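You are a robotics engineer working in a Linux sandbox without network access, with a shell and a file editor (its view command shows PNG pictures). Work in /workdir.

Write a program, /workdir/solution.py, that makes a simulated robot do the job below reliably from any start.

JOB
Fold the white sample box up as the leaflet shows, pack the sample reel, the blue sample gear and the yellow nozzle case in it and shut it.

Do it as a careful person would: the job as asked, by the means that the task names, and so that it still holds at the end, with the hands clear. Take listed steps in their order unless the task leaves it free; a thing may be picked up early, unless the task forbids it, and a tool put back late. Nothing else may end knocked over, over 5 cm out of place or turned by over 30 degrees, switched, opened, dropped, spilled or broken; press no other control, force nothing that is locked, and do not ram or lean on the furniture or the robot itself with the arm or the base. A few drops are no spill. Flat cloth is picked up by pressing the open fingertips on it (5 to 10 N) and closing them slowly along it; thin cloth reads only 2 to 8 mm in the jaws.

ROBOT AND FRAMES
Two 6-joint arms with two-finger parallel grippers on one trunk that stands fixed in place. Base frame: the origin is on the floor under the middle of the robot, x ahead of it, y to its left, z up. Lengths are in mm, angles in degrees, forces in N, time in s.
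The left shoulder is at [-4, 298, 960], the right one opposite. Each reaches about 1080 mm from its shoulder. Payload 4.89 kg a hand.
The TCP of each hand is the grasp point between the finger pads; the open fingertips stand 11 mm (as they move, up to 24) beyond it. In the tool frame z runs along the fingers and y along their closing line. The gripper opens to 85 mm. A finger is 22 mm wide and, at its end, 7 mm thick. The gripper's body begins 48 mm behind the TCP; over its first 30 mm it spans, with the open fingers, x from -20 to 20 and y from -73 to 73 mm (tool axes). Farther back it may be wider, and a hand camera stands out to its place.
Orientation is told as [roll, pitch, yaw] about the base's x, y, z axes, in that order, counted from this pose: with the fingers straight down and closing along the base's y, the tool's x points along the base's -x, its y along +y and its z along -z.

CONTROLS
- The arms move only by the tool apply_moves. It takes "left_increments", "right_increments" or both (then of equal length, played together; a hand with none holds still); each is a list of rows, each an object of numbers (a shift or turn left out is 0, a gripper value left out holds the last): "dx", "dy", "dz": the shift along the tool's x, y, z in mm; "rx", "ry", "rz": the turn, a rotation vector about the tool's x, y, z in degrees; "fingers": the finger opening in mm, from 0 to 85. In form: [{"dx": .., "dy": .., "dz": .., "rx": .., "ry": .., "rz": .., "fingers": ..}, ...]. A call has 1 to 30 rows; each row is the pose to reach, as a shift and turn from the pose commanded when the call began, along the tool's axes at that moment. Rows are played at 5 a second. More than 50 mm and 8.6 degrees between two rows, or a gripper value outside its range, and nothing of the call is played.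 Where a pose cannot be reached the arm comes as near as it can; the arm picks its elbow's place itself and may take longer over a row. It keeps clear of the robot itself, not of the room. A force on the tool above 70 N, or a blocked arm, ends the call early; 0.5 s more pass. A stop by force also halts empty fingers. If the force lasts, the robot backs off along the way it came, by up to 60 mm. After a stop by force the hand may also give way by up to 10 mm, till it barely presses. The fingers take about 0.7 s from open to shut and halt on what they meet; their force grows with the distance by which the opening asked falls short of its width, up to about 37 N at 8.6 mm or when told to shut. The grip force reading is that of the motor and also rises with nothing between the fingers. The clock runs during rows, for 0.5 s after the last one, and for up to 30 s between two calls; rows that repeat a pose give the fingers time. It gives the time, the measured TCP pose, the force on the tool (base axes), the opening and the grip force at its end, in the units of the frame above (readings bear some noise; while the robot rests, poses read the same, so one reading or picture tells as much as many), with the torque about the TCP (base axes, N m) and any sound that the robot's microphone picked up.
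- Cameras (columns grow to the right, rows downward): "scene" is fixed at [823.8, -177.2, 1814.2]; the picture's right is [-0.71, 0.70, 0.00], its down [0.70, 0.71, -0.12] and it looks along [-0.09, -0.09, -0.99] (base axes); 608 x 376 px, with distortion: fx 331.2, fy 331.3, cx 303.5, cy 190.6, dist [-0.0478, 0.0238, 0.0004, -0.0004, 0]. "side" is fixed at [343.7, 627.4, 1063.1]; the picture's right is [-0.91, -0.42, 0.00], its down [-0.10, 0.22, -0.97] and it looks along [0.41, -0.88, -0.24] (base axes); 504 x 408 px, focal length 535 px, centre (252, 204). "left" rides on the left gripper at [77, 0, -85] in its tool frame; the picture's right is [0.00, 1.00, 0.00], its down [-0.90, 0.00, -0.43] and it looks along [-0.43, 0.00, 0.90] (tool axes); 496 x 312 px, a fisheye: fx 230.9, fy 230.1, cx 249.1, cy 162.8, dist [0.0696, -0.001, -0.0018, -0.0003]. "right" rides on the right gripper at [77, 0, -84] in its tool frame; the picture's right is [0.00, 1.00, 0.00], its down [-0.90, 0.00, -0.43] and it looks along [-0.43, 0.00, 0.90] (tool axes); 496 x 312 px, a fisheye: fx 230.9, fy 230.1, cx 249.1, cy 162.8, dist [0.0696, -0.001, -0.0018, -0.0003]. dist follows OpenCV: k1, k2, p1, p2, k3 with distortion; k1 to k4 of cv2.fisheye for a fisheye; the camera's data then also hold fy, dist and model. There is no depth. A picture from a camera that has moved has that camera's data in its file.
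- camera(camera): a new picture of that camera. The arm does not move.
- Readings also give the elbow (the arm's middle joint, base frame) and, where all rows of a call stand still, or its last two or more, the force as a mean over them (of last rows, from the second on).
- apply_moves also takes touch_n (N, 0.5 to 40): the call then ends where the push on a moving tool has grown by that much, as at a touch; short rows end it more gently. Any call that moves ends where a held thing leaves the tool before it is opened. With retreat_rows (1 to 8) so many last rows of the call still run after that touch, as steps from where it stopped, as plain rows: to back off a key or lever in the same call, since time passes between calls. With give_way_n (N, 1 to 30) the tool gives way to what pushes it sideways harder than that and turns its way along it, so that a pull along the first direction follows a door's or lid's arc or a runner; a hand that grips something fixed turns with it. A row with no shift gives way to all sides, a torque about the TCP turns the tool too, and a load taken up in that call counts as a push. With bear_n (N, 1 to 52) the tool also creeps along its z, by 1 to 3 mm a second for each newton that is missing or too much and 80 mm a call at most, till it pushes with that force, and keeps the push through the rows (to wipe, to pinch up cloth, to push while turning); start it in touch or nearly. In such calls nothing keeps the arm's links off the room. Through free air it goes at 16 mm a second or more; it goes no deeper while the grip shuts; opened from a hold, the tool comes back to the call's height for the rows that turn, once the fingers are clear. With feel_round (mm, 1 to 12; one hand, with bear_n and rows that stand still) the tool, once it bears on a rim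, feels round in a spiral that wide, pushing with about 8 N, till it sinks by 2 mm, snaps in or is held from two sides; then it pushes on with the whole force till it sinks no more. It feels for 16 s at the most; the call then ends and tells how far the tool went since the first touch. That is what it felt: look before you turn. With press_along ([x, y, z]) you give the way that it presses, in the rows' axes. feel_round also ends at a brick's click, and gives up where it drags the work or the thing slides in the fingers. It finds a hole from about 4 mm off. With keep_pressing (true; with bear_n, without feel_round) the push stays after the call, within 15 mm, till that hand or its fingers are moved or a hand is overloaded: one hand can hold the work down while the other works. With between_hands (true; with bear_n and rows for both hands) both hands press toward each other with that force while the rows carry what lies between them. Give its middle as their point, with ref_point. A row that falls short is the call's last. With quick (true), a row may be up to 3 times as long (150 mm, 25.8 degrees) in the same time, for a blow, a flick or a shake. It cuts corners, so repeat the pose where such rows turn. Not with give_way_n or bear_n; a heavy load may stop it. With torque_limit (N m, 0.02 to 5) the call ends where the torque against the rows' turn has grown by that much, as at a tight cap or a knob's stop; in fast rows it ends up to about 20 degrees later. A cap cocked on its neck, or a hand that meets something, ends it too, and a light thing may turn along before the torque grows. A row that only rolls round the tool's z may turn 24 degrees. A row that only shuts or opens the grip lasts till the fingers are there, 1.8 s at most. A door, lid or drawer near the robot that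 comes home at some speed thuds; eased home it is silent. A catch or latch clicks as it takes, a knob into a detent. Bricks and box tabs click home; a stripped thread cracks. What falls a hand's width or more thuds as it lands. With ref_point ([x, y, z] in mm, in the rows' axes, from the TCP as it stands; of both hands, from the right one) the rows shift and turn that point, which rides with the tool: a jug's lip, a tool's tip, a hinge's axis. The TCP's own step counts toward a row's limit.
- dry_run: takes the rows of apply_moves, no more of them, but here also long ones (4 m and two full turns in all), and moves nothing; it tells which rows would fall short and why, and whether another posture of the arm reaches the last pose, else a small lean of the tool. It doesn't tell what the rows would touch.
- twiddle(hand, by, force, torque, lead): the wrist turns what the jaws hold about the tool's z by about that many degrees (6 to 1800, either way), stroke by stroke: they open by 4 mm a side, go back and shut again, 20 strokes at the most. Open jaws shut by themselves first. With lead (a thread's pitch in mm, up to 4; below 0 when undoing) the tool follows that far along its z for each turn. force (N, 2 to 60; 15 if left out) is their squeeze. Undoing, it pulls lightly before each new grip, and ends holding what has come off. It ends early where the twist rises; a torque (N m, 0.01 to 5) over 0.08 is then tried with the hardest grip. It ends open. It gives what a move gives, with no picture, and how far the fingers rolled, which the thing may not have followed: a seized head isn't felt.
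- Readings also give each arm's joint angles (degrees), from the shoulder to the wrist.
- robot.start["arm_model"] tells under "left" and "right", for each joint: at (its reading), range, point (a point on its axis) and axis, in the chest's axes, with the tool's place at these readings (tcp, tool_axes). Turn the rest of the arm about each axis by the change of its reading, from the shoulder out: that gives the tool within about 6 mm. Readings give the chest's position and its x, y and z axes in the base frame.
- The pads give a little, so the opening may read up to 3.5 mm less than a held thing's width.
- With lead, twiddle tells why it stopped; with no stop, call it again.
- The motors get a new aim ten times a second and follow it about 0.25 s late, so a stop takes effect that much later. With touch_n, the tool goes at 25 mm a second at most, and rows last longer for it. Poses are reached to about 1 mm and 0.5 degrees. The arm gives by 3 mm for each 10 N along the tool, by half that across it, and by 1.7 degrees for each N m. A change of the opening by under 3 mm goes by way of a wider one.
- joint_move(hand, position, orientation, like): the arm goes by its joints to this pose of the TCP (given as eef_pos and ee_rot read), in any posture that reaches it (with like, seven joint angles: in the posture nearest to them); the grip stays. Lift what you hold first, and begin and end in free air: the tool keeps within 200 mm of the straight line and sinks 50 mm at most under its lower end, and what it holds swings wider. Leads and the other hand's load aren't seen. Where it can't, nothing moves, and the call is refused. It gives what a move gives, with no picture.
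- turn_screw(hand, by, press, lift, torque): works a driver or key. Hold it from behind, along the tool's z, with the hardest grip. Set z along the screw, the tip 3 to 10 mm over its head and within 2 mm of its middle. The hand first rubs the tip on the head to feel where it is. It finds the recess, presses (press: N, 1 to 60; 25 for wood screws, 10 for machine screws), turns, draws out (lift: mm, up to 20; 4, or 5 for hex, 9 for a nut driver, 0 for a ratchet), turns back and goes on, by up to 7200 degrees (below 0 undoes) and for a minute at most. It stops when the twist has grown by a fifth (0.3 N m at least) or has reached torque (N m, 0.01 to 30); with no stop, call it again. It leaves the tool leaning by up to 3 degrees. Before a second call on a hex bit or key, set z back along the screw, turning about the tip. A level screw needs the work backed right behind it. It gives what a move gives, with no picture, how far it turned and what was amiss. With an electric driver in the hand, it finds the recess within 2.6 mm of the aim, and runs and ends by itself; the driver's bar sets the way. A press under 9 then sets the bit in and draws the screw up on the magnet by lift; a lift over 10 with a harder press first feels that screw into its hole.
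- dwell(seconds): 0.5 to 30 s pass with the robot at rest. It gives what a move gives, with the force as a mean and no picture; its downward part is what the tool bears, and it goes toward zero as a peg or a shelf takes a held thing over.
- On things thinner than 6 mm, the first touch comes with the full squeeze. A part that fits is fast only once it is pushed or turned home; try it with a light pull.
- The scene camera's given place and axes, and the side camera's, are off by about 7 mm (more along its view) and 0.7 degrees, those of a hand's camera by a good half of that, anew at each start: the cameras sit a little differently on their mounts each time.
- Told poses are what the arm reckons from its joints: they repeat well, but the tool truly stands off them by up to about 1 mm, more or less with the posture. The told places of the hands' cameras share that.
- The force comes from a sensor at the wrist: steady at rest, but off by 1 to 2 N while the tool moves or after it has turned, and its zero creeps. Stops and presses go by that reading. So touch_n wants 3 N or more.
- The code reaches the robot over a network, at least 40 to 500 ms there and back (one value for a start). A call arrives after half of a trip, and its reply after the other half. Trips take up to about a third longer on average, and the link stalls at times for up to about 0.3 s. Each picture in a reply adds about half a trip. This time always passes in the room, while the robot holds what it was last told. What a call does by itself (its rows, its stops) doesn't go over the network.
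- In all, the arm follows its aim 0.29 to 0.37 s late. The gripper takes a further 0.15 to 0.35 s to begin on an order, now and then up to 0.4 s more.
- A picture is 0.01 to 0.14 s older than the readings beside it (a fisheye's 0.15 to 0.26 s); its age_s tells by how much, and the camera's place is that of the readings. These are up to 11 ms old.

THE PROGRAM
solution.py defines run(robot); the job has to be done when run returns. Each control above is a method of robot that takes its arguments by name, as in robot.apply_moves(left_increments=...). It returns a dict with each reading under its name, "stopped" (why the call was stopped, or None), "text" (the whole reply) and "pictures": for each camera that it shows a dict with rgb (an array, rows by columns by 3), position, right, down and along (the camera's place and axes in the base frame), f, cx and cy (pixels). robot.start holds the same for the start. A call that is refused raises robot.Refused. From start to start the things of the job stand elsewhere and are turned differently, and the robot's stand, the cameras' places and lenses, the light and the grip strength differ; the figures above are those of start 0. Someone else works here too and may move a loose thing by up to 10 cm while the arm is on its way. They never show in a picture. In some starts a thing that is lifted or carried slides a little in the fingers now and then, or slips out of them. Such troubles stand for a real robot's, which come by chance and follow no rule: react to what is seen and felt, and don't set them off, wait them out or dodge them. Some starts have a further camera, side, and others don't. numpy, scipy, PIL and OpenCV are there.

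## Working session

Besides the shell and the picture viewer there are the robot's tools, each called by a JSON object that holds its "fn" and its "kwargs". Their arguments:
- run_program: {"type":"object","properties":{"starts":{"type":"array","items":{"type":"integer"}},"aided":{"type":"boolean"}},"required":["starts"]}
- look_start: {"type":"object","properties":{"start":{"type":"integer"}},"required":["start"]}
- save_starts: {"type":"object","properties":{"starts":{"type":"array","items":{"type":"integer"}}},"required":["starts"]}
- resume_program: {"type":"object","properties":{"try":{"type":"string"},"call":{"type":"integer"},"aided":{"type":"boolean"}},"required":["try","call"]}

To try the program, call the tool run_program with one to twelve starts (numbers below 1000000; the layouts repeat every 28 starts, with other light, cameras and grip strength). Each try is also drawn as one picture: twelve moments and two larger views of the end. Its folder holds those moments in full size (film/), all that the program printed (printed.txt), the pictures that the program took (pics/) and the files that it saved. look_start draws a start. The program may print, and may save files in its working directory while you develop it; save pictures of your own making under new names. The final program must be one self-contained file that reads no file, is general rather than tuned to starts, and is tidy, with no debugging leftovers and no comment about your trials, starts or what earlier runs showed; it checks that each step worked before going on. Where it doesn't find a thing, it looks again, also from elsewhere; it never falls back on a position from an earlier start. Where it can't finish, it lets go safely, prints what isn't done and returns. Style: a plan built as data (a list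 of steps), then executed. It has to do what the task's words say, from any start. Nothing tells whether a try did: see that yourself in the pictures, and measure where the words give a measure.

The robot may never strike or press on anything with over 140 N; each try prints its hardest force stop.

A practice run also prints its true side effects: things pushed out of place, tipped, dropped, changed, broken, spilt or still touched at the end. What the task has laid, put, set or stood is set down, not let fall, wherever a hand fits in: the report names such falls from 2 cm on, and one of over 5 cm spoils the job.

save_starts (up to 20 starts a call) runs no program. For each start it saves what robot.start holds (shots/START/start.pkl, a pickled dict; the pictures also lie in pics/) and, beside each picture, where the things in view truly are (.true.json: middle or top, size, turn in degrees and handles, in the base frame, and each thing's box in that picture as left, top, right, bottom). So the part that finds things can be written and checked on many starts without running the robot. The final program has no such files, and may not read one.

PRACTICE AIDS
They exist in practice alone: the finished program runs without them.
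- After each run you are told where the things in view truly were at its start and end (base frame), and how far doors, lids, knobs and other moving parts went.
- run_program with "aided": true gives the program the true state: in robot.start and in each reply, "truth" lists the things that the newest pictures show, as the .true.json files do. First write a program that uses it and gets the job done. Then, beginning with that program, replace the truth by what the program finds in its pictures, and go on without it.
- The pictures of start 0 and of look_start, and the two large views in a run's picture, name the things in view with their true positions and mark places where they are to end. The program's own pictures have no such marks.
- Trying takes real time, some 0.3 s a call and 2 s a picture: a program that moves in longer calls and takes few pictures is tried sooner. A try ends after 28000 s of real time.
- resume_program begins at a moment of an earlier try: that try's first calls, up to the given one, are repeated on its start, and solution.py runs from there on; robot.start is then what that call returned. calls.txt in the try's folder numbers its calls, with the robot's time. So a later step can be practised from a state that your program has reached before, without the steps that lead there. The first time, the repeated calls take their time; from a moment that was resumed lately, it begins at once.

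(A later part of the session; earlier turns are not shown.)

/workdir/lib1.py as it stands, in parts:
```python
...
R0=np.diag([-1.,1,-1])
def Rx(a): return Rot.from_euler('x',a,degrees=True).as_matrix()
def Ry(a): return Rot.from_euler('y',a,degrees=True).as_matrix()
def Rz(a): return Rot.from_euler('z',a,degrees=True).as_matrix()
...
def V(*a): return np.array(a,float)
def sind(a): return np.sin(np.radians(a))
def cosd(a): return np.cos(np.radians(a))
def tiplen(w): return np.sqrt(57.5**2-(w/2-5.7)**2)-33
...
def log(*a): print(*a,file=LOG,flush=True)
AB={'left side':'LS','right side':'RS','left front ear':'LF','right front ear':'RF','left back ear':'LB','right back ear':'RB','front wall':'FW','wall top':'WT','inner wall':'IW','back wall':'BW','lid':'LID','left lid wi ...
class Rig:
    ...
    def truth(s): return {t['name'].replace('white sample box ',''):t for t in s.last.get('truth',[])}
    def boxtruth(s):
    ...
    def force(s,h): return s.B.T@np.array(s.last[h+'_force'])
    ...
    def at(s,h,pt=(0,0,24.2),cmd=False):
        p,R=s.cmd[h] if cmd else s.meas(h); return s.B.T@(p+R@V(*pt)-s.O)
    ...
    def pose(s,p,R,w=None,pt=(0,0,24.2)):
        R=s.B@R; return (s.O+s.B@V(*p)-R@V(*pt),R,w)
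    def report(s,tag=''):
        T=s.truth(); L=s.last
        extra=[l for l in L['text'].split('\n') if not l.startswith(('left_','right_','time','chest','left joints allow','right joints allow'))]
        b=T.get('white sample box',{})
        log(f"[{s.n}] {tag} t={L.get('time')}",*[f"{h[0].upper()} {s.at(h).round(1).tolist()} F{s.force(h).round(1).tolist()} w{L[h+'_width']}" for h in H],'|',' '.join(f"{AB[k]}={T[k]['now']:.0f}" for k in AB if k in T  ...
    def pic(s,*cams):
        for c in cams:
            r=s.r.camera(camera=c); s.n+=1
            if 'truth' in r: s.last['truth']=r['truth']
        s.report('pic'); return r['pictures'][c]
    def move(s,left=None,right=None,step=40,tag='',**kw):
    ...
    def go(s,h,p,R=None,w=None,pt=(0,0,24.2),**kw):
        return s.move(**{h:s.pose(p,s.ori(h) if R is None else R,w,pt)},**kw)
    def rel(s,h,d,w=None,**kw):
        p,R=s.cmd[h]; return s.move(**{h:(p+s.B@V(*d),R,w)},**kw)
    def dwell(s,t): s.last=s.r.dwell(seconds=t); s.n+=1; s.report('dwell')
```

```bash
cd /workdir; ./ll
```

```text
/workdir/runs/005_start4/
box [714.9 -30.6 740. ] -0.08
[1]  t=3.2 L [19.3, 55.6, 10.3] F[-5.8, 0.4, 1.4] w0.0 R [-98.1, -19.9, 21.0] F[-3.6, -0.4, 1.3] w85.3 |  [715.0, -31.0, 741.0] 0.0 0
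[2] touch t=4.6 L [19.3, 54.3, 6.6] F[0.2, 0.2, 0.9] w0.0 R [-98.0, -20.1, 21.1] F[-3.9, -0.5, 0.9] w85.3 |  [715.0, -31.0, 741.0] 0.0 0 stopped in row 1 (left hand): TOUCH's line, as far along as th
[3]  t=5.7 L [19.4, 54.4, 6.2] F[-4.1, 1.0, 11.6] w0.0 R [-98.3, -20.0, 21.3] F[-3.9, -0.5, 1.6] w85.3 |  [715.0, -31.0, 741.0] 0.0 0
[4]  t=7.0 L [19.2, 54.5, 5.8] F[-5.3, 1.0, 18.6] w0.0 R [-98.6, -19.6, -2.5] F[-3.8, -0.0, 1.8] w85.3 |  [715.0, -31.0, 741.0] 0.0 0
[5] touch t=8.8 L [19.4, 54.5, 5.8] F[-6.1, 1.1, 21.1] w0.0 R [-98.5, -19.3, -8.3] F[-0.1, -0.1, 0.1] w85.3 |  [715.0, -31.0, 741.0] 0.0 0 stopped in row 5 (right hand): TOUCH's line, as far along as t
[-142.13069135  -19.32160644    0.41779946]
[6]  t=9.9 L [19.5, 54.5, 5.8] F[-5.5, 1.1, 21.0] w0.0 R [-98.8, -20.3, -8.2] F[0.7, 0.4, 0.5] w85.3 |  [715.0, -31.0, 741.0] 0.0 0
[7]  t=11.0 L [19.6, 54.5, 5.8] F[-5.3, 1.1, 20.4] w0.0 R [-92.6, -20.4, -8.4] F[-1.2, -0.1, 1.5] w85.3 |  [715.0, -31.0, 741.0] 0.0 0
[-136.18264419  -20.41342429    0.46141957]
[8]  t=12.1 L [19.6, 54.5, 5.8] F[-5.5, 1.1, 21.1] w0.0 R [-90.6, -21.0, -8.3] F[-1.1, -0.4, 1.2] w85.3 |  [715.0, -31.0, 741.0] 0.0 0
[-134.25517087  -21.01084983    0.4895862 ]
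[9]  t=13.2 L [19.6, 54.5, 5.8] F[-5.1, 1.2, 20.9] w0.0 R [-89.6, -20.4, -8.5] F[-1.2, -0.4, 2.0] w85.3 |  [715.0, -31.0, 741.0] 0.0 0
[-133.25595284  -20.48130037    0.2895862 ]
[10]  t=14.4 L [19.7, 54.5, 5.8] F[-4.7, 1.2, 20.5] w0.0 R [-88.9, -20.2, -7.7] F[-3.1, 0.6, 3.1] w85.3 |  [715.0, -31.0, 741.0] 0.0 0
[-132.50944306  -20.18191104    1.23332247]
[11] arc10 t=15.7 L [19.7, 54.5, 5.8] F[-5.2, 1.5, 20.9] w0.0 R [-86.8, -20.7, -0.3] F[0.1, 0.2, -0.7] w85.3 |  [716.0, -31.0, 741.0] 0.0 0
[12] arc20 t=17.1 L [19.8, 54.5, 5.8] F[-4.8, 1.3, 20.9] w0.0 R [-84.4, -20.7, 8.4] F[0.0, 0.0, -0.3] w85.3 |  [716.0, -31.0, 741.0] 0.0 0
[13] arc30 t=18.4 L [19.8, 54.5, 5.8] F[-4.7, 1.5, 20.5] w0.0 R [-81.2, -20.6, 16.5] F[0.2, 0.1, -0.6] w85.3 |  [716.0, -31.0, 741.0] 0.0 0
[14] arc40 t=19.7 L [19.8, 54.5, 5.8] F[-4.6, 1.2, 20.4] w0.0 R [-76.1, -20.6, 23.9] F[-0.4, -0.2, -0.7] w85.3 |  [716.0, -31.0, 741.0] 0.0 0
[15] arc50 t=21.0 L [19.8, 54.3, 5.9] F[-4.4, 1.3, 20.6] w0.0 R [-69.6, -20.4, 30.0] F[-0.4, 0.4, -0.8] w85.3 |  [716.0, -31.0, 741.0] 0.0 0
[16] arc60 t=22.3 L [19.8, 54.3, 5.9] F[-4.4, 0.8, 20.1] w0.0 R [-62.5, -20.6, 34.5] F[-0.1, -0.1, -0.7] w85.3 |  [716.0, -31.0, 741.0] 0.0 0
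[18] pic t=22.3 L [19.8, 54.3, 5.9] F[-4.4, 0.8, 20.1] w0.0 R [-62.5, -20.6, 34.5] F[-0.1, -0.1, -0.7] w85.3 |  [716.0, -31.0, 741.0] 0.0 0
[19] push70 t=24.2 L [19.8, 54.3, 5.9] F[-4.0, 1.0, 19.8] w0.0 R [-53.1, -21.2, 31.7] F[-0.4, 0.4, -0.4] w85.3 |  [716.0, -31.0, 741.0] 0.0 0
[20] dwell t=25.4 L [19.9, 54.3, 5.9] F[-4.3, 1.1, 20.5] w0.0 R [-53.2, -21.2, 31.7] F[-0.3, 0.2, -0.3] w85.3 |  [716.0, -31.0, 741.0] 0.0 0
[21] back t=26.8 L [19.9, 54.2, 5.9] F[-4.5, 0.9, 20.9] w0.0 R [-91.2, -20.9, 31.0] F[0.1, 0.4, -0.8] w85.3 |  [716.0, -31.0, 741.0] 0.0 0
[22] push90 t=28.7 L [19.9, 54.3, 5.9] F[-3.7, 0.5, 20.5] w0.0 R [-38.5, -20.7, 34.0] F[-0.4, 0.1, -0.5] w85.3 |  [716.0, -31.0, 741.0] 0.0 0
[23] dwell t=29.9 L [20.0, 54.3, 5.9] F[-3.7, 0.4, 20.5] w0.0 R [-38.4, -20.7, 34.1] F[-0.1, -0.0, -0.5] w85.3 |  [716.0, -31.0, 741.0] 0.0 0
[24] back t=31.6 L [20.0, 54.3, 5.9] F[-4.2, 0.9, 20.7] w0.0 R [-91.5, -20.8, 31.1] F[0.2, 0.2, -1.0] w85.3 |  [716.0, -31.0, 741.0] 0.0 0
[25] push105 t=34.1 L [20.1, 54.3, 5.9] F[-4.0, 0.2, 19.9] w0.0 R [-27.6, -20.3, 33.2] F[0.3, 0.1, -0.5] w85.3 |  [716.0, -31.0, 741.0] 0.0 0
[26] dwell t=35.4 L [20.1, 54.3, 5.9] F[-3.6, 0.1, 20.1] w0.0 R [-27.5, -20.3, 33.2] F[0.1, 0.1, -0.9] w85.3 |  [716.0, -31.0, 741.0] 0.0 0
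[27] back t=37.5 L [20.1, 54.3, 5.9] F[-3.3, 0.6, 19.9] w0.0 R [-91.3, -20.6, 31.7] F[0.5, 0.3, -0.7] w85.3 |  [716.0, -31.0, 741.0] 0.0 0
[28] push120 t=40.6 L [20.2, 54.3, 5.9] F[-4.2, 0.2, 20.3] w0.0 R [-17.6, -19.8, 28.8] F[0.1, -0.1, -0.2] w85.3 |  [716.0, -31.0, 741.0] 0.0 0
[29] dwell t=41.9 L [20.2, 54.3, 5.9] F[-4.2, 0.8, 20.1] w0.0 R [-17.6, -19.9, 28.7] F[-0.2, 0.4, -0.2] w85.3 |  [716.0, -31.0, 741.0] 0.0 0
[30] back t=44.2 L [20.2, 54.2, 5.9] F[-3.9, 0.8, 20.9] w0.0 R [-91.0, -20.8, 31.5] F[0.2, -0.1, -0.5] w85.3 |  [716.0, -31.0, 741.0] 0.0 0
[31] push135 t=47.9 L [20.3, 54.2, 5.9] F[-3.1, 0.3, 20.2] w0.0 R [-9.2, -20.3, 22.1] F[0.0, -0.4, -0.2] w85.3 |  [716.0, -31.0, 741.0] 0.0 0
[32] dwell t=49.1 L [20.3, 54.2, 5.9] F[-3.2, 0.2, 19.6] w0.0 R [-9.3, -20.3, 22.1] F[0.1, -0.3, -0.3] w85.3 |  [716.0, -31.0, 741.0] 0.0 0
[33] back t=52.8 L [20.3, 54.3, 5.9] F[-2.8, 0.4, 19.8] w0.0 R [-91.5, -20.7, 30.9] F[-0.0, 0.6, -0.6] w85.3 |  [716.0, -31.0, 741.0] 0.0 0
[34] dwell t=73.5 L [20.7, 54.3, 5.9] F[-1.9, 0.4, 20.1] w0.0 R [-91.5, -20.8, 30.9] F[0.1, 0.0, -0.3] w85.3 |  [716.0, -31.0, 741.0] 0.0 0
[36] pic t=73.5 L [20.7, 54.3, 5.9] F[-1.9, 0.4, 20.1] w0.0 R [-91.5, -20.8, 30.9] F[0.1, 0.0, -0.3] w85.3 |  [717.0, -31.0, 741.0] 0.0 0
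```

```bash
cd /workdir; python3 - <<'E'
s=open('lib1.py').read()
s=s.replace("    def report(s,tag=''):\n","    quiet=False\n    def ang(s,k):\n        T=s.truth(); return next((T[n]['now'] for n in AB if AB[n]==k and n in T),None)\n    def report(s,tag=''):\n        if s.quiet and not any('reach' in k for k in s.last): return\n")
s+='''    def hold(s,h,n=20):
        s.rel(h,(0,0,-25),touch_n=4,tag='touch')
        p,R=s.cmd[h]
        s.move(**{h:[(p,R,None)]*6},bear_n=n,keep_pressing=True,press_along=list(R.T@V(0,0,-1)),tag='hold')
'''
open('lib1.py','w').write(s)
E
cat > solution.py <<'E'
import sys,os
sys.path.insert(0,'/workdir')
from lib1 import *
def run(robot):
    g=Rig(robot); g.boxtruth()
    RL=Rx(-35)@Rz(-90)@R0
    g.move(left=g.pose((40,50,12),RL,0),right=g.pose((-150,-20,60),Rz(45)@R0,0))
    g.hold('left',35); g.quiet=True
    C=[('xface lean0',R0,0,(-11,0,24.2)),('xface in8',Ry(8)@R0,0,(-11,0,24.2)),('xface out3',Ry(-3)@R0,0,(-11,0,24.2)),
       ('inner out2',Ry(-2)@Rz(90)@R0,85,(0,42.5,11)),('inner out15',Ry(-15)@Rz(90)@R0,85,(0,42.5,11))]
    y=-10
    for name,R,w,pt in C:
        for dz,ov in ((1,1.5),(2,3)):
            g.boxtruth()
            g.go('right',(-139,y,20),R,w,pt=pt); g.go('right',(-139,y,6),pt=pt)
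            g.go('right',(-139,y,-5),pt=pt,touch_n=3,step=2)
            z=g.at('right',pt)[2]; out=[]
            for x in np.r_[-137,np.arange(-135.3,-134.3+ov+.1,.75)]:
                p=g.pose((x,y,z-dz),R,pt=pt)
                g.move(right=[p]*4); q=g.at('right',pt); f=g.force('right'); out.append(f'({q[0]:.1f},{q[2]:.1f} F{f[0]:.1f},{f[2]:.1f})')
            r=-81-x; A=[]
            for a in (3,6,12):
                g.go('right',(-81-r*cosd(a),y,z-dz+r*sind(a)),pt=pt); A.append((g.ang('LS'),round(g.force('right')[0],1)))
            log(name,dz,ov,f'z={z:.1f}',*out,[(float(a),float(b)) for a,b in A])
            g.go('right',(-142,y,12),pt=pt)
            if g.ang('LS')>.5:
                log('rest',g.ang('LS'))
                g.go('right',(-142,y,25),pt=pt);g.go('right',(-120,y,25),pt=pt);g.go('right',(-120,y,1),pt=pt);g.go('right',(-120,y,25),pt=pt);log('rest',g.ang('LS'))
E
```

```text
(no output)
```

{"fn": "run_program", "kwargs": {"starts": [4], "aided": true}}

```text
start 4: the program ran to its end; ended at 201 s after 133 calls; force stops 0; side effects: kit box is still touched; picture: runs/006_start4/film.png
truly, at the start (base frame, mm): white sample box middle [715.0, -31.0, 741.0], turned 0.0 degrees; sample reel middle [645.0, -273.0, 749.0], turned 44.0 degrees; white sample box inside top [715.0, -29.0, 742.0], turned 0.0 degrees; blue sample gear middle [653.0, -363.0, 748.0], turned -143.0 degrees; yellow nozzle case middle [777.0, -313.0, 748.0], turned -64.0 degrees; white sample box left back ear middle [608.0, 65.0, 741.0], turned to 0.0 degrees (shut 90.0, open 0.0); white sample box back wall middle [715.0, 66.0, 741.0], turned to -0.0 degrees (shut 90.0, open 0.0); white sample box left lid wing middle [618.0, 162.0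, 741.0], turned to 0.0 degrees (shut 90.0, open 0.0); white sample box lid middle [715.0, 158.0, 741.0], turned to 0.0 degrees (shut 90.0, open 0.0); white sample box left side middle [607.0, -30.0, 741.0], turned to -0.0 degrees (shut 90.0, open 0.0); white sample box lid flap middle [716.0, 246.0, 741.0], turned to 0.0 degrees (shut 90.0, open 0.0); white sample box right back ear middle [822.0, 65.0, 741.0], turned to 0.0 degrees (shut 90.0, open 0.0); white sample box right lid wing middle [813.0, 161.0, 741.0], turned to 0.0 degrees (shut 90.0, open 0.0); white sample box left front ear middle [608.0, -127.0, 741.0], turned to -0.0 degrees (shut 90.0, open 0.0); white sample box right side middle [823.0, -31.0, 741.0], turned to -0.0 degrees (shut 90.0, open 0.0); white sample box front wall middle [715.0, -127.0, 741.0], turned to -0.0 degrees (shut 90.0, open 0.0)
truly, at the end (base frame, mm): white sample box middle [719.0, -31.0, 741.0], turned 0.0 degrees; sample reel middle [645.0, -273.0, 749.0], turned 44.0 degrees; white sample box inside top [719.0, -30.0, 742.0], turned 0.0 degrees; blue sample gear middle [653.0, -363.0, 748.0], turned -143.0 degrees; yellow nozzle case middle [777.0, -313.0, 748.0], turned -64.0 degrees; white sample box left side middle [612.0, -32.0, 741.0], turned to 0.0 degrees (shut 90.0, open 0.0); white sample box back wall middle [719.0, 65.0, 741.0], turned to 0.4 degrees (shut 90.0, open 0.0); white sample box right back ear middle [826.0, 65.0, 741.0], turned to 0.5 degrees (shut 90.0, open 0.0); white sample box left front ear middle [613.0, -128.0, 741.0], turned to -0.0 degrees (shut 90.0, open 0.0); white sample box right side middle [827.0, -31.0, 741.0], turned to 0.4 degrees (shut 90.0, open 0.0); white sample box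 left back ear middle [611.0, 64.0, 741.0], turned to 0.2 degrees (shut 90.0, open 0.0); white sample box lid middle [718.0, 157.0, 741.0], turned to -0.3 degrees (shut 90.0, open 0.0); white sample box front wall middle [720.0, -127.0, 741.0], turned to -0.0 degrees (shut 90.0, open 0.0); white sample box right lid wing middle [816.0, 162.0, 741.0], turned to 0.0 degrees (shut 90.0, open 0.0); white sample box wall top middle [720.0, -156.0, 741.0], turned to -0.0 degrees (shut 90.0, open 0.0); white sample box right front ear middle [827.0, -127.0, 741.0], turned to -0.0 degrees (shut 90.0, open 0.0)
truly, parts that move: white sample box left back ear turns from 90 (shut) to 0 (open) degrees: 0 at the start, 0 to 0.2 on the way, 0.2 at the end; white sample box back wall turns from 90 (shut) to 0 (open) degrees: -0 at the start, -0 to 0.4 on the way, 0.4 at the end; white sample box left lid wing turns from 90 (shut) to 0 (open) degrees: 0 at the start, 0 to 0 on the way, -0 at the end; white sample box lid turns from 90 (shut) to 0 (open) degrees: 0 at the start, -0.3 to 0 on the way, -0.3 at the end; white sample box left side turns from 90 (shut) to 0 (open) degrees: -0 at the start, -0 to 10 on the way, 0 at the end; white sample box lid flap turns from 90 (shut) to 0 (open) degrees: 0 at the start, 0 to 0 on the way, 0 at the end; white sample box right back ear turns from 90 (shut) to 0 (open) degrees: 0 at the start, 0 to 0.5 on the way, 0.5 at the end; white sample box right lid wing turns from 90 (shut) to 0 (open) degrees: 0 at the start, 0 to 0 on the way, 0 at the end
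```

```bash
cd /workdir; ./ll
```

```text
/workdir/runs/006_start4/
box [714.9 -30.6 740. ] -0.08
[1]  t=3.2 L [39.7, 50.4, 12.3] F[-5.8, 0.6, 1.3] w0.0 R [-150.1, -20.0, 59.7] F[-1.9, -0.5, 0.6] w0.0 |  [715.0, -31.0, 741.0] 0.0 0
[2] touch t=4.6 L [39.5, 49.8, 7.3] F[-0.1, -0.0, 1.2] w0.0 R [-150.0, -20.1, 60.0] F[-2.0, -0.1, 0.5] w0.0 |  [715.0, -31.0, 741.0] 0.0 0 stopped in row 1 (left hand): TOUCH's line, as far along as th
[3] hold t=6.7 L [39.6, 50.1, 6.6] F[-10.0, 1.1, 34.8] w0.0 R [-150.8, -19.8, 60.6] F[-2.3, -0.2, 0.5] w0.0 |  [715.0, -31.0, 741.0] 0.0 0
box [715.2 -30.7 740. ] -0.24
xface lean0 1 1.5 z=-0.3 (-137.5,-0.5 F-2.8,4.2) (-135.7,-0.5 F-3.4,4.6) (-135.7,-0.5 F-3.3,4.6) (-134.9,-0.3 F-3.1,4.8) (-133.7,-0.3 F-3.2,4.3) [(1.4, -1.2), (3.6, -2.1), (9.0, -2.8)]
box [716.8 -30.7 740. ] -0.11
xface lean0 2 3 z=-0.2 (-137.7,-0.4 F-2.6,5.7) (-136.5,-0.3 F-4.1,6.6) (-135.9,-0.4 F-4.2,6.6) (-134.9,-0.4 F-4.2,6.6) (-134.3,-0.3 F-5.0,6.7) (-134.3,-0.3 F-5.6,7.0) (-134.1,-0.3 F-8.1,7.9) [(0.3, -6.1), (2.4, -5.8), (8.2, -6.3)]
box [718.  -30.9 740. ] 0.0
xface in8 1 1.5 z=-0.3 (-137.4,-0.2 F-0.8,1.0) (-136.5,-0.4 F-2.5,3.6) (-135.3,-0.2 F-2.5,4.2) (-135.0,-0.2 F-4.0,4.7) (-134.8,-0.3 F-5.7,4.1) [(1.3, -4.2), (4.3, -3.3), (9.8, -2.6)]
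box [718.  -30.9 740. ] 0.0
xface in8 2 3 z=-0.2 (-137.7,-0.3 F-3.9,6.5) (-135.8,-0.2 F-4.1,5.6) (-135.8,-0.2 F-4.4,5.8) (-134.8,-0.3 F-4.2,6.4) (-134.3,-0.2 F-5.7,6.5) (-134.4,-0.2 F-7.3,6.4) (-134.3,-0.2 F-9.6,7.4) [(0.4, -7.6), (2.4, -6.9), (8.1, -6.5)]
box [718.9 -31.2 740. ] 0.21
xface out3 1 1.5 z=0.8 (-137.5,0.9 F-1.4,3.9) (-136.2,0.8 F-3.1,5.1) (-134.9,0.8 F-1.2,1.4) (-134.9,0.8 F-1.0,1.4) (-134.4,0.7 F-3.2,1.8) [(1.1, -3.8), (4.2, -3.0), (9.4, -2.6)]
box [718.9 -31.2 740. ] 0.21
xface out3 2 3 z=1.1 (-138.2,0.9 F-3.0,4.1) (-136.1,0.6 F-3.1,4.3) (-135.3,0.8 F-3.2,4.4) (-135.3,0.8 F-3.1,4.1) (-134.4,0.8 F-2.7,4.3) (-134.2,0.7 F-5.3,4.3) (-134.2,0.6 F-7.9,5.5) [(0.1, -7.0), (2.9, -5.5), (8.4, -6.3)]
box [719.3 -31.5 740. ] 0.33
inner out2 1 1.5 z=0.1 (-138.1,0.0 F-1.9,3.0) (-136.0,0.3 F-1.2,1.5) (-134.7,0.1 F-1.0,1.3) (-134.7,0.1 F-0.6,1.1) (-134.1,-0.0 F-2.6,0.9) [(1.6, -2.2), (5.1, -1.7), (10.0, -2.9)]
box [719.3 -31.5 740. ] 0.33
inner out2 2 3 z=0.2 (-138.1,-0.1 F-2.2,3.7) (-136.2,0.1 F-2.5,4.3) (-135.6,-0.1 F-2.9,4.3) (-135.5,-0.1 F-2.5,4.3) (-134.5,-0.2 F-2.1,4.6) (-134.1,-0.1 F-3.3,4.2) (-134.0,-0.1 F-3.7,4.4) [(-0.0, -2.6), (0.0, 0.2), (0.0, 0.3)]
box [719.3 -31.5 740. ] 0.33
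inner out15 1 1.5 z=1.3 (-138.2,1.1 F-1.6,2.6) (-135.6,1.4 F-0.6,1.4) (-135.6,1.4 F0.0,1.0) (-134.7,1.1 F-0.7,1.2) (-133.1,1.3 F-0.3,1.1) [(0.0, 0.2), (0.0, 0.1), (0.0, 0.6)]
box [719.3 -31.5 740. ] 0.33
inner out15 2 3 z=1.2 (-138.5,1.2 F-2.8,4.4) (-136.7,1.1 F-2.0,3.5) (-135.8,1.2 F-2.0,3.1) (-135.0,1.0 F-2.2,3.1) (-134.0,1.3 F-1.9,3.2) (-133.1,1.0 F-2.2,3.2) (-132.4,2.0 F-2.9,4.4) [(-0.0, -1.0), (0.0, -0.1), (0.0, -0.1)]
```

```bash
cd /workdir
cat > solution.py <<'E'
import sys,os
sys.path.insert(0,'/workdir')
from lib1 import *
def run(robot):
    g=Rig(robot); g.boxtruth()
    RL=Rx(-35)@Rz(-90)@R0
    g.move(left=g.pose((40,50,12),RL,0),right=g.pose((-150,-20,60),Rz(0)@R0,0))
    g.hold('left',30); g.quiet=True
    R,pt=Ry(3)@R0,(-11,0,24.2); y=-25
    g.go('right',(-139,y,20),R,0,pt=pt); g.go('right',(-139,y,6),pt=pt)
    g.go('right',(-139,y,-5),pt=pt,touch_n=3,step=2)
    z=g.at('right',pt)[2]-1; r=51.3
    def arc(a): return g.pose((-81-r*cosd(a),y,z+r*sind(a)),R,pt=pt)
    g.move(right=[g.pose((-138,y,z),R,pt=pt)]+[arc(0)]*3); g.quiet=False
    for a in range(20,61,20):
        g.move(right=[arc(b) for b in range(a-15,a+1,5)],tag=f'arc{a}')
    def push(a,r=42): return g.pose((-81-r*cosd(a)-1*sind(a),y,1+r*sind(a)-cosd(a)),R,pt=pt)
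    for a in (60,90,105,120,135,150):
        g.quiet=True; g.move(right=[push(b) for b in range(60,a+1,5)],tag=f'push{a}'); g.quiet=False
        g.dwell(.5)
        g.move(right=[push(b) for b in range(a,59,-10)]+[g.pose((-140,y,20),R,pt=pt)],tag='back')
        if a in(90,120): g.dwell(20); g.pic('side')
    g.dwell(30);g.dwell(30)
E
```

```text
(no output)
```

{"fn": "run_program", "kwargs": {"starts": [4], "aided": true}}

```text
start 4: the program ran to its end; ended at 165 s after 34 calls; force stops 0; side effects: kit box is still touched; picture: runs/007_start4/film.png
truly, at the start (base frame, mm): white sample box middle [715.0, -31.0, 741.0], turned 0.0 degrees; sample reel middle [645.0, -273.0, 749.0], turned 44.0 degrees; white sample box inside top [715.0, -29.0, 742.0], turned 0.0 degrees; blue sample gear middle [653.0, -363.0, 748.0], turned -143.0 degrees; yellow nozzle case middle [777.0, -313.0, 748.0], turned -64.0 degrees; white sample box left back ear middle [608.0, 65.0, 741.0], turned to 0.0 degrees (shut 90.0, open 0.0); white sample box back wall middle [715.0, 66.0, 741.0], turned to -0.0 degrees (shut 90.0, open 0.0); white sample box left lid wing middle [618.0, 162.0, 741.0], turned to 0.0 degrees (shut 90.0, open 0.0); white sample box lid middle [715.0, 158.0, 741.0], turned to 0.0 degrees (shut 90.0, open 0.0); white sample box left side middle [607.0, -30.0, 741.0], turned to -0.0 degrees (shut 90.0, open 0.0); white sample box lid flap middle [716.0, 246.0, 741.0], turned to 0.0 degrees (shut 90.0, open 0.0); white sample box right back ear middle [822.0, 65.0, 741.0], turned to 0.0 degrees (shut 90.0, open 0.0); white sample box right lid wing middle [813.0, 161.0, 741.0], turned to 0.0 degrees (shut 90.0, open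 0.0); white sample box left front ear middle [608.0, -127.0, 741.0], turned to -0.0 degrees (shut 90.0, open 0.0); white sample box right side middle [823.0, -31.0, 741.0], turned to -0.0 degrees (shut 90.0, open 0.0); white sample box front wall middle [715.0, -127.0, 741.0], turned to -0.0 degrees (shut 90.0, open 0.0)
truly, at the end (base frame, mm): white sample box middle [718.0, -31.0, 741.0], turned 0.0 degrees; sample reel middle [645.0, -273.0, 749.0], turned 44.0 degrees; white sample box inside top [718.0, -29.0, 742.0], turned 0.0 degrees; blue sample gear middle [653.0, -363.0, 748.0], turned -143.0 degrees; yellow nozzle case middle [777.0, -313.0, 748.0], turned -64.0 degrees; white sample box back wall middle [718.0, 66.0, 741.0], turned to 0.3 degrees (shut 90.0, open 0.0); white sample box left side middle [611.0, -30.0, 742.0], turned to 1.2 degrees (shut 90.0, open 0.0); white sample box right back ear middle [825.0, 65.0, 741.0], turned to 0.4 degrees (shut 90.0, open 0.0); white sample box left front ear middle [611.0, -127.0, 742.0], turned to -0.0 degrees (shut 90.0, open 0.0); white sample box right side middle [826.0, -31.0, 741.0], turned to 0.4 degrees (shut 90.0, open 0.0); white sample box lid middle [718.0, 158.0, 741.0], turned to -0.2 degrees (shut 90.0, open 0.0); white sample box left back ear middle [611.0, 65.0, 742.0], turned to 0.1 degrees (shut 90.0, open 0.0); white sample box right lid wing middle [816.0, 162.0, 741.0], turned to 0.0 degrees (shut 90.0, open 0.0); white sample box front wall middle [718.0, -127.0, 741.0], turned to -0.0 degrees (shut 90.0, open 0.0); white sample box right front ear middle [825.0, -127.0, 741.0], turned to -0.0 degrees (shut 90.0, open 0.0); white sample box wall top middle [718.0, -156.0, 741.0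], turned to -0.0 degrees (shut 90.0, open 0.0)
truly, parts that move: white sample box left back ear turns from 90 (shut) to 0 (open) degrees: 0 at the start, 0 to 0.1 on the way, 0.1 at the end; white sample box back wall turns from 90 (shut) to 0 (open) degrees: -0 at the start, -0 to 0.3 on the way, 0.3 at the end; white sample box left lid wing turns from 90 (shut) to 0 (open) degrees: 0 at the start, 0 to 0 on the way, -0 at the end; white sample box lid turns from 90 (shut) to 0 (open) degrees: 0 at the start, -0.2 to 0 on the way, -0.2 at the end; white sample box left side turns from 90 (shut) to 0 (open) degrees: -0 at the start, -0 to 16.3 on the way, 1.2 at the end; white sample box lid flap turns from 90 (shut) to 0 (open) degrees: 0 at the start, 0 to 0 on the way, 0 at the end; white sample box right back ear turns from 90 (shut) to 0 (open) degrees: 0 at the start, 0 to 0.4 on the way, 0.4 at the end; white sample box right lid wing turns from 90 (shut) to 0 (open) degrees: 0 at the start, 0 to 0 on the way, 0 at the end
```

```bash
cd /workdir; ./ll | sed 's/L \[.*w0.0 R/R/'
```

```text
/workdir/runs/007_start4/
box [714.9 -30.6 740. ] -0.08
[1]  t=3.2 R [-150.2, -19.8, 59.9] F[-0.1, -0.4, 0.0] w0.0 |  [715.0, -31.0, 741.0] 0.0 0
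[2] touch t=4.6 R [-150.0, -20.1, 60.1] F[0.2, -0.1, -0.1] w0.0 |  [715.0, -31.0, 741.0] 0.0 0 stopped in row 1 (left hand): TOUCH's line, as far along as th
[3] hold t=6.7 R [-150.8, -19.9, 60.8] F[-0.3, -0.4, 0.4] w0.0 |  [715.0, -31.0, 741.0] 0.0 0
[8] arc20 t=15.2 R [-141.5, -25.6, 15.2] F[-4.5, -0.6, -1.7] w0.0 | LS=16 [717.0, -31.0, 741.0] 0.0 0
[9] arc40 t=17.0 R [-130.8, -24.9, 31.5] F[-0.5, -0.3, -0.5] w0.0 | LS=1 [717.0, -31.0, 741.0] 0.0 0
[10] arc60 t=18.7 R [-117.4, -25.0, 43.8] F[-0.5, -0.4, -0.7] w0.0 | LS=1 [717.0, -31.0, 741.0] 0.0 0
[12] dwell t=21.1 R [-113.6, -24.8, 38.0] F[-0.2, -0.1, -0.4] w0.0 | LS=1 [717.0, -31.0, 741.0] 0.0 0
[13] back t=22.6 R [-150.5, -24.8, 20.9] F[0.0, -0.5, -0.3] w0.0 | LS=1 [717.0, -31.0, 741.0] 0.0 0
[15] dwell t=26.4 R [-92.7, -24.8, 43.8] F[-0.2, -0.2, -0.4] w0.0 | LS=1 [717.0, -31.0, 741.0] 0.0 0
[16] back t=28.5 R [-150.8, -24.7, 20.7] F[0.2, -0.1, -0.1] w0.0 | LS=1 [717.0, -31.0, 741.0] 0.0 0
[17] dwell t=49.3 R [-150.8, -24.8, 20.7] F[0.4, 0.0, -0.5] w0.0 | LS=1 [717.0, -31.0, 741.0] 0.0 0
[18] pic t=49.3 R [-150.8, -24.8, 20.7] F[0.4, 0.0, -0.5] w0.0 | LS=1 [717.0, -31.0, 741.0] 0.0 0
[20] dwell t=54.0 R [-82.3, -24.7, 42.7] F[-0.4, -0.2, -0.9] w0.0 | LS=1 [717.0, -31.0, 741.0] 0.0 0
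[21] back t=56.4 R [-151.0, -25.1, 20.9] F[0.2, -0.3, -0.6] w0.0 | LS=1 [717.0, -31.0, 741.0] 0.0 0
[23] dwell t=61.4 R [-71.5, -24.6, 38.6] F[-0.2, -0.0, -0.1] w0.0 | LS=1 [718.0, -31.0, 741.0] 0.0 0
[24] back t=64.2 R [-150.5, -25.1, 20.6] F[0.0, -0.2, -0.3] w0.0 | LS=1 [718.0, -31.0, 741.0] 0.0 0
[25] dwell t=84.9 R [-151.0, -25.1, 20.1] F[0.1, -0.2, 0.1] w0.0 | LS=1 [718.0, -31.0, 741.0] 0.0 0
[26] pic t=84.9 R [-151.0, -25.1, 20.1] F[0.1, -0.2, 0.1] w0.0 | LS=1 [718.0, -31.0, 741.0] 0.0 0
[28] dwell t=90.8 R [-62.8, -24.6, 32.1] F[0.0, -0.1, -0.3] w0.0 | LS=1 [718.0, -31.0, 741.0] 0.0 0
[29] back t=93.7 R [-150.3, -25.1, 20.7] F[0.3, -0.2, -0.3] w0.0 | LS=1 [718.0, -31.0, 741.0] 0.0 0
[31] dwell t=99.9 R [-55.9, -24.9, 23.4] F[0.1, -0.2, -0.1] w0.0 | LS=1 [718.0, -31.0, 741.0] 0.0 0
[32] back t=103.3 R [-150.9, -24.8, 20.8] F[0.3, 0.2, -0.2] w0.0 | LS=1 [718.0, -31.0, 741.0] 0.0 0
[33] dwell t=134.0 R [-150.9, -24.8, 20.7] F[0.5, -0.2, 0.4] w0.0 | LS=1 [718.0, -31.0, 741.0] 0.0 0
[34] dwell t=164.7 R [-150.9, -24.8, 20.7] F[0.2, 0.1, -0.6] w0.0 | LS=1 [718.0, -31.0, 741.0] 0.0 0
```

```bash
cd /workdir; python3 - <<'E'
s=open('solution.py').read()
s=s.replace("g.pose((-81-r*cosd(a),y,z+r*sind(a)),R,pt=pt)\n    g.move(right=[g.pose((-138","g.pose((-81-(r-.08*a)*cosd(a),y,z+(r-.08*a)*sind(a)),R,pt=pt)\n    g.move(right=[g.pose((-138")
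s=s.replace("""    for a in range(20,61,20):
        g.move(right=[arc(b) for b in range(a-15,a+1,5)],tag=f'arc{a}')
""","""    g.move(right=[arc(b) for b in range(5,41,5)],tag=f'arc')
    g.move(right=[arc(b) for b in range(45,61,5)],tag=f'arc')
""")
open('solution.py','w').write(s)
E
```

```text
(no output)
```

{"fn": "run_program", "kwargs": {"starts": [4], "aided": true}}

```text
start 4: the program ran to its end; ended at 164 s after 33 calls; force stops 0; side effects: kit box is still touched; picture: runs/008_start4/film.png
truly, at the start (base frame, mm): white sample box middle [715.0, -31.0, 741.0], turned 0.0 degrees; sample reel middle [645.0, -273.0, 749.0], turned 44.0 degrees; white sample box inside top [715.0, -29.0, 742.0], turned 0.0 degrees; blue sample gear middle [653.0, -363.0, 748.0], turned -143.0 degrees; yellow nozzle case middle [777.0, -313.0, 748.0], turned -64.0 degrees; white sample box left back ear middle [608.0, 65.0, 741.0], turned to 0.0 degrees (shut 90.0, open 0.0); white sample box back wall middle [715.0, 66.0, 741.0], turned to -0.0 degrees (shut 90.0, open 0.0); white sample box left lid wing middle [618.0, 162.0, 741.0], turned to 0.0 degrees (shut 90.0, open 0.0); white sample box lid middle [715.0, 158.0, 741.0], turned to 0.0 degrees (shut 90.0, open 0.0); white sample box left side middle [607.0, -30.0, 741.0], turned to -0.0 degrees (shut 90.0, open 0.0); white sample box lid flap middle [716.0, 246.0, 741.0], turned to 0.0 degrees (shut 90.0, open 0.0); white sample box right back ear middle [822.0, 65.0, 741.0], turned to 0.0 degrees (shut 90.0, open 0.0); white sample box right lid wing middle [813.0, 161.0, 741.0], turned to 0.0 degrees (shut 90.0, open 0.0); white sample box left front ear middle [608.0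, -127.0, 741.0], turned to -0.0 degrees (shut 90.0, open 0.0); white sample box right side middle [823.0, -31.0, 741.0], turned to -0.0 degrees (shut 90.0, open 0.0); white sample box front wall middle [715.0, -127.0, 741.0], turned to -0.0 degrees (shut 90.0, open 0.0)
truly, at the end (base frame, mm): white sample box middle [720.0, -31.0, 741.0], turned 1.0 degrees; sample reel middle [645.0, -273.0, 749.0], turned 44.0 degrees; white sample box inside top [720.0, -30.0, 742.0], turned 1.0 degrees; blue sample gear middle [653.0, -363.0, 748.0], turned -143.0 degrees; yellow nozzle case middle [777.0, -313.0, 748.0], turned -64.0 degrees; white sample box back wall middle [719.0, 65.0, 741.0], turned to 0.3 degrees (shut 90.0, open 0.0); white sample box left side middle [635.0, -32.0, 767.0], turned to 81.3 degrees (shut 90.0, open 0.0); white sample box right back ear middle [826.0, 66.0, 741.0], turned to 0.4 degrees (shut 90.0, open 0.0); white sample box right side middle [827.0, -30.0, 741.0], turned to 0.4 degrees (shut 90.0, open 0.0); white sample box left front ear middle [634.0, -128.0, 767.0], turned to -2.7 degrees (shut 90.0, open 0.0); white sample box left back ear middle [632.0, 64.0, 767.0], turned to -2.7 degrees (shut 90.0, open 0.0); white sample box lid middle [718.0, 158.0, 741.0], turned to -0.3 degrees (shut 90.0, open 0.0); white sample box right lid wing middle [816.0, 162.0, 741.0], turned to 0.0 degrees (shut 90.0, open 0.0); white sample box front wall middle [721.0, -127.0, 741.0], turned to -0.0 degrees (shut 90.0, open 0.0); white sample box right front ear middle [828.0, -126.0, 741.0], turned to -0.0 degrees (shut 90.0, open 0.0); white sample box left lid wing middle [620.0, 160.0, 741.0], turned to -0.0 degrees (shut 90.0, open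 0.0)
truly, parts that move: white sample box left back ear turns from 90 (shut) to 0 (open) degrees: 0 at the start, -16.3 to 0.1 on the way, -2.7 at the end; white sample box back wall turns from 90 (shut) to 0 (open) degrees: -0 at the start, -0 to 0.3 on the way, 0.3 at the end; white sample box left lid wing turns from 90 (shut) to 0 (open) degrees: 0 at the start, 0 to 0 on the way, -0 at the end; white sample box lid turns from 90 (shut) to 0 (open) degrees: 0 at the start, -0.3 to 0 on the way, -0.3 at the end; white sample box left side turns from 90 (shut) to 0 (open) degrees: -0 at the start, -0 to 145.4 on the way, 81.3 at the end; white sample box lid flap turns from 90 (shut) to 0 (open) degrees: 0 at the start, 0 to 0 on the way, 0 at the end; white sample box right back ear turns from 90 (shut) to 0 (open) degrees: 0 at the start, 0 to 0.4 on the way, 0.4 at the end; white sample box right lid wing turns from 90 (shut) to 0 (open) degrees: 0 at the start, 0 to 0 on the way, 0 at the end
```

```bash
cd /workdir; ./ll | sed 's/L \[.*w0.0 R/R/'
```

```text
/workdir/runs/008_start4/
box [714.9 -30.6 740. ] -0.08
[1]  t=3.2 R [-150.2, -19.8, 59.9] F[-0.1, -0.4, 0.0] w0.0 |  [715.0, -31.0, 741.0] 0.0 0
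[2] touch t=4.6 R [-150.0, -20.1, 60.1] F[0.2, -0.1, -0.1] w0.0 |  [715.0, -31.0, 741.0] 0.0 0 stopped in row 1 (left hand): TOUCH's line, as far along as th
[3] hold t=6.7 R [-150.8, -19.9, 60.8] F[-0.3, -0.1, 0.1] w0.0 |  [715.0, -31.0, 741.0] 0.0 0
[8] arc t=15.3 R [-132.5, -25.9, 30.5] F[-9.3, -3.4, 3.6] w0.0 | LS=35 [718.0, -31.0, 741.0] 0.0 0
[9] arc t=17.1 R [-115.8, -24.8, 39.5] F[-2.3, 0.1, 1.2] w0.0 | LS=60 [719.0, -31.0, 741.0] 0.0 0
[11] dwell t=19.4 R [-114.2, -24.6, 37.7] F[-2.0, -0.8, 1.2] w0.0 | LS=63 [719.0, -31.0, 741.0] 0.0 0
[12] back t=21.0 R [-150.8, -25.0, 20.5] F[0.5, 0.0, -0.2] w0.0 | LS=32 [719.0, -31.0, 741.0] 0.0 0
[14] dwell t=24.9 R [-93.0, -25.1, 43.9] F[-1.5, 0.4, -0.4] w0.0 | LS=86 [719.0, -31.0, 741.0] 0.0 0
[15] back t=28.0 R [-150.6, -24.4, 20.3] F[0.5, -0.2, 0.6] w0.0 | LS=45 [719.0, -31.0, 741.0] 0.0 0
[16] dwell t=48.7 R [-150.6, -24.4, 20.3] F[0.2, 0.2, -0.3] w0.0 | LS=45 [719.0, -31.0, 741.0] 0.0 0
[17] pic t=48.7 R [-150.6, -24.4, 20.3] F[0.2, 0.2, -0.3] w0.0 | LS=45 [719.0, -31.0, 741.0] 0.0 0
[19] dwell t=53.7 R [-81.5, -24.8, 42.3] F[-1.7, 1.2, 0.4] w0.0 | LS=100 [719.0, -31.0, 741.0] 0.0 0
[20] back t=56.0 R [-150.7, -24.9, 20.2] F[0.4, 0.2, 0.7] w0.0 | LS=54 [719.0, -31.0, 741.0] 0.0 0
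[22] dwell t=61.0 R [-71.1, -24.9, 37.8] F[-1.0, 0.1, 0.8] w0.0 | LS=116 [720.0, -31.0, 741.0] 1.0 0
[23] back t=63.7 R [-150.5, -24.5, 20.2] F[0.7, 0.2, -0.1] w0.0 | LS=62 [720.0, -31.0, 741.0] 1.0 0
[24] dwell t=84.4 R [-150.4, -24.4, 20.2] F[-0.1, -0.0, -0.3] w0.0 | LS=62 [720.0, -31.0, 741.0] 1.0 0
[25] pic t=84.4 R [-150.4, -24.4, 20.2] F[-0.1, -0.0, -0.3] w0.0 | LS=62 [720.0, -31.0, 741.0] 1.0 0
[27] dwell t=90.3 R [-62.7, -24.5, 31.9] F[-1.4, -1.1, 1.4] w0.0 | LS=131 [720.0, -31.0, 741.0] 1.0 0
[28] back t=93.2 R [-150.5, -25.0, 20.1] F[0.1, 0.4, -0.1] w0.0 | LS=72 [720.0, -31.0, 741.0] 1.0 0
[30] dwell t=99.4 R [-56.0, -24.6, 24.1] F[-2.8, 0.7, 4.8] w0.0 | LS=145 LF=-16 LB=-16 [720.0, -31.0, 741.0] 1.0 0
[31] back t=102.8 R [-150.7, -24.7, 19.8] F[0.7, -0.1, -0.2] w0.0 | LS=81 LF=-3 LB=-3 [720.0, -31.0, 741.0] 1.0 0
[32] dwell t=133.5 R [-150.7, -24.7, 19.8] F[-0.0, 0.2, 0.3] w0.0 | LS=81 LF=-3 LB=-3 [720.0, -31.0, 741.0] 1.0 0
[33] dwell t=164.3 R [-150.7, -24.7, 19.8] F[0.7, 0.5, 0.1] w0.0 | LS=81 LF=-3 LB=-3 [720.0, -31.0, 741.0] 1.0 0
```

```bash
cd /workdir
cat > solution.py <<'E'
import sys,os
sys.path.insert(0,'/workdir')
from lib1 import *
def run(robot):
    g=Rig(robot); g.boxtruth()
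    R,pt=Ry(3)@R0,(-11,0,24.2); y=-20
    def push(a,r=42): return g.pose((-81-r*cosd(a)-1*sind(a),y,1+r*sind(a)-cosd(a)),R,pt=pt)
    for a,t in ((145,.5),(145,30),(155,.5),(162,.5),(170,.5),(178,.5)):
        g.quiet=True; g.move(right=[push(b) for b in list(range(60,a,10))+[a]],tag=f'push{a}'); g.quiet=False
        g.dwell(t)
        g.move(right=[push(b) for b in range(a,59,-10)],tag='back')
    g.pic('side')
    pt=(11,0,24.2)
    def pull(a,r=42): return g.pose((-81-r*cosd(a)+1*sind(a),y,1+r*sind(a)+cosd(a)),R,pt=pt)
    g.quiet=True; g.rel('right',(0,0,40));g.go('right',(-40,y,70))
    pt=(11,0,24.2)
    for a in (80,60,30,3):
        g.quiet=True; g.move(right=[pull(b) for b in list(range(120,a,-10))+[a]]); g.quiet=False
        g.dwell(.5)
        g.move(right=[pull(b) for b in range(a,125,10)],tag='back')
E
```

```text
(no output)
```

{"fn": "resume_program", "kwargs": {"try": "008_start4", "call": 31, "aided": true}}

```text
start 4: the program ran to its end; ended at 207 s after 33 calls; force stops 0; side effects: kit box is still touched; picture: runs/009_start4/film.png
truly, at the start (base frame, mm): white sample box middle [715.0, -31.0, 741.0], turned 0.0 degrees; sample reel middle [645.0, -273.0, 749.0], turned 44.0 degrees; white sample box inside top [715.0, -29.0, 742.0], turned 0.0 degrees; blue sample gear middle [653.0, -363.0, 748.0], turned -143.0 degrees; yellow nozzle case middle [777.0, -313.0, 748.0], turned -64.0 degrees; white sample box left back ear middle [608.0, 65.0, 741.0], turned to 0.0 degrees (shut 90.0, open 0.0); white sample box back wall middle [715.0, 66.0, 741.0], turned to -0.0 degrees (shut 90.0, open 0.0); white sample box left lid wing middle [618.0, 162.0, 741.0], turned to 0.0 degrees (shut 90.0, open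 0.0); white sample box lid middle [715.0, 158.0, 741.0], turned to 0.0 degrees (shut 90.0, open 0.0); white sample box left side middle [607.0, -30.0, 741.0], turned to -0.0 degrees (shut 90.0, open 0.0); white sample box lid flap middle [716.0, 246.0, 741.0], turned to 0.0 degrees (shut 90.0, open 0.0); white sample box right back ear middle [822.0, 65.0, 741.0], turned to 0.0 degrees (shut 90.0, open 0.0); white sample box right lid wing middle [813.0, 161.0, 741.0], turned to 0.0 degrees (shut 90.0, open 0.0); white sample box left front ear middle [608.0, -127.0, 741.0], turned to -0.0 degrees (shut 90.0, open 0.0); white sample box right side middle [823.0, -31.0, 741.0], turned to -0.0 degrees (shut 90.0, open 0.0); white sample box front wall middle [715.0, -127.0, 741.0], turned to -0.0 degrees (shut 90.0, open 0.0)
truly, at the end (base frame, mm): white sample box middle [706.0, -33.0, 741.0], turned 0.0 degrees; sample reel middle [645.0, -273.0, 749.0], turned 44.0 degrees; white sample box inside top [706.0, -31.0, 742.0], turned 0.0 degrees; blue sample gear middle [653.0, -363.0, 748.0], turned -143.0 degrees; yellow nozzle case middle [777.0, -313.0, 748.0], turned -64.0 degrees; white sample box back wall middle [707.0, 64.0, 741.0], turned to 0.5 degrees (shut 90.0, open 0.0); white sample box right back ear middle [814.0, 63.0, 742.0], turned to 0.8 degrees (shut 90.0, open 0.0); white sample box left side middle [604.0, -32.0, 756.0], turned to 35.1 degrees (shut 90.0, open 0.0); white sample box right side middle [814.0, -33.0, 742.0], turned to 1.8 degrees (shut 90.0, open 0.0); white sample box front wall middle [706.0, -129.0, 741.0], turned to 0.3 degrees (shut 90.0, open 0.0); white sample box left front ear middle [603.0, -129.0, 755.0], turned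 to -2.2 degrees (shut 90.0, open 0.0); white sample box wall top middle [706.0, -158.0, 741.0], turned to -0.1 degrees (shut 90.0, open 0.0); white sample box lid middle [707.0, 156.0, 741.0], turned to -0.5 degrees (shut 90.0, open 0.0); white sample box right lid wing middle [805.0, 159.0, 741.0], turned to 1.1 degrees (shut 90.0, open 0.0); white sample box left back ear middle [604.0, 63.0, 755.0], turned to -1.8 degrees (shut 90.0, open 0.0); white sample box inner wall middle [706.0, -186.0, 742.0], turned to -0.0 degrees (shut 90.0, open 0.0)
truly, parts that move: white sample box left back ear turns from 90 (shut) to 0 (open) degrees: 0 at the start, -82 to 0.1 on the way, -1.8 at the end; white sample box back wall turns from 90 (shut) to 0 (open) degrees: -0 at the start, -0 to 0.7 on the way, 0.5 at the end; white sample box left lid wing turns from 90 (shut) to 0 (open) degrees: 0 at the start, 0 to 0 on the way, -0 at the end; white sample box lid turns from 90 (shut) to 0 (open) degrees: 0 at the start, -0.5 to 0 on the way, -0.5 at the end; white sample box left side turns from 90 (shut) to 0 (open) degrees: -0 at the start, -0 to 165.7 on the way, 35.1 at the end; white sample box lid flap turns from 90 (shut) to 0 (open) degrees: 0 at the start, 0 to 0 on the way, 0 at the end; white sample box right back ear turns from 90 (shut) to 0 (open) degrees: 0 at the start, 0 to 0.8 on the way, 0.8 at the end; white sample box right lid wing turns from 90 (shut) to 0 (open) degrees: 0 at the start, 0 to 1.1 on the way, 1.1 at the end
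```

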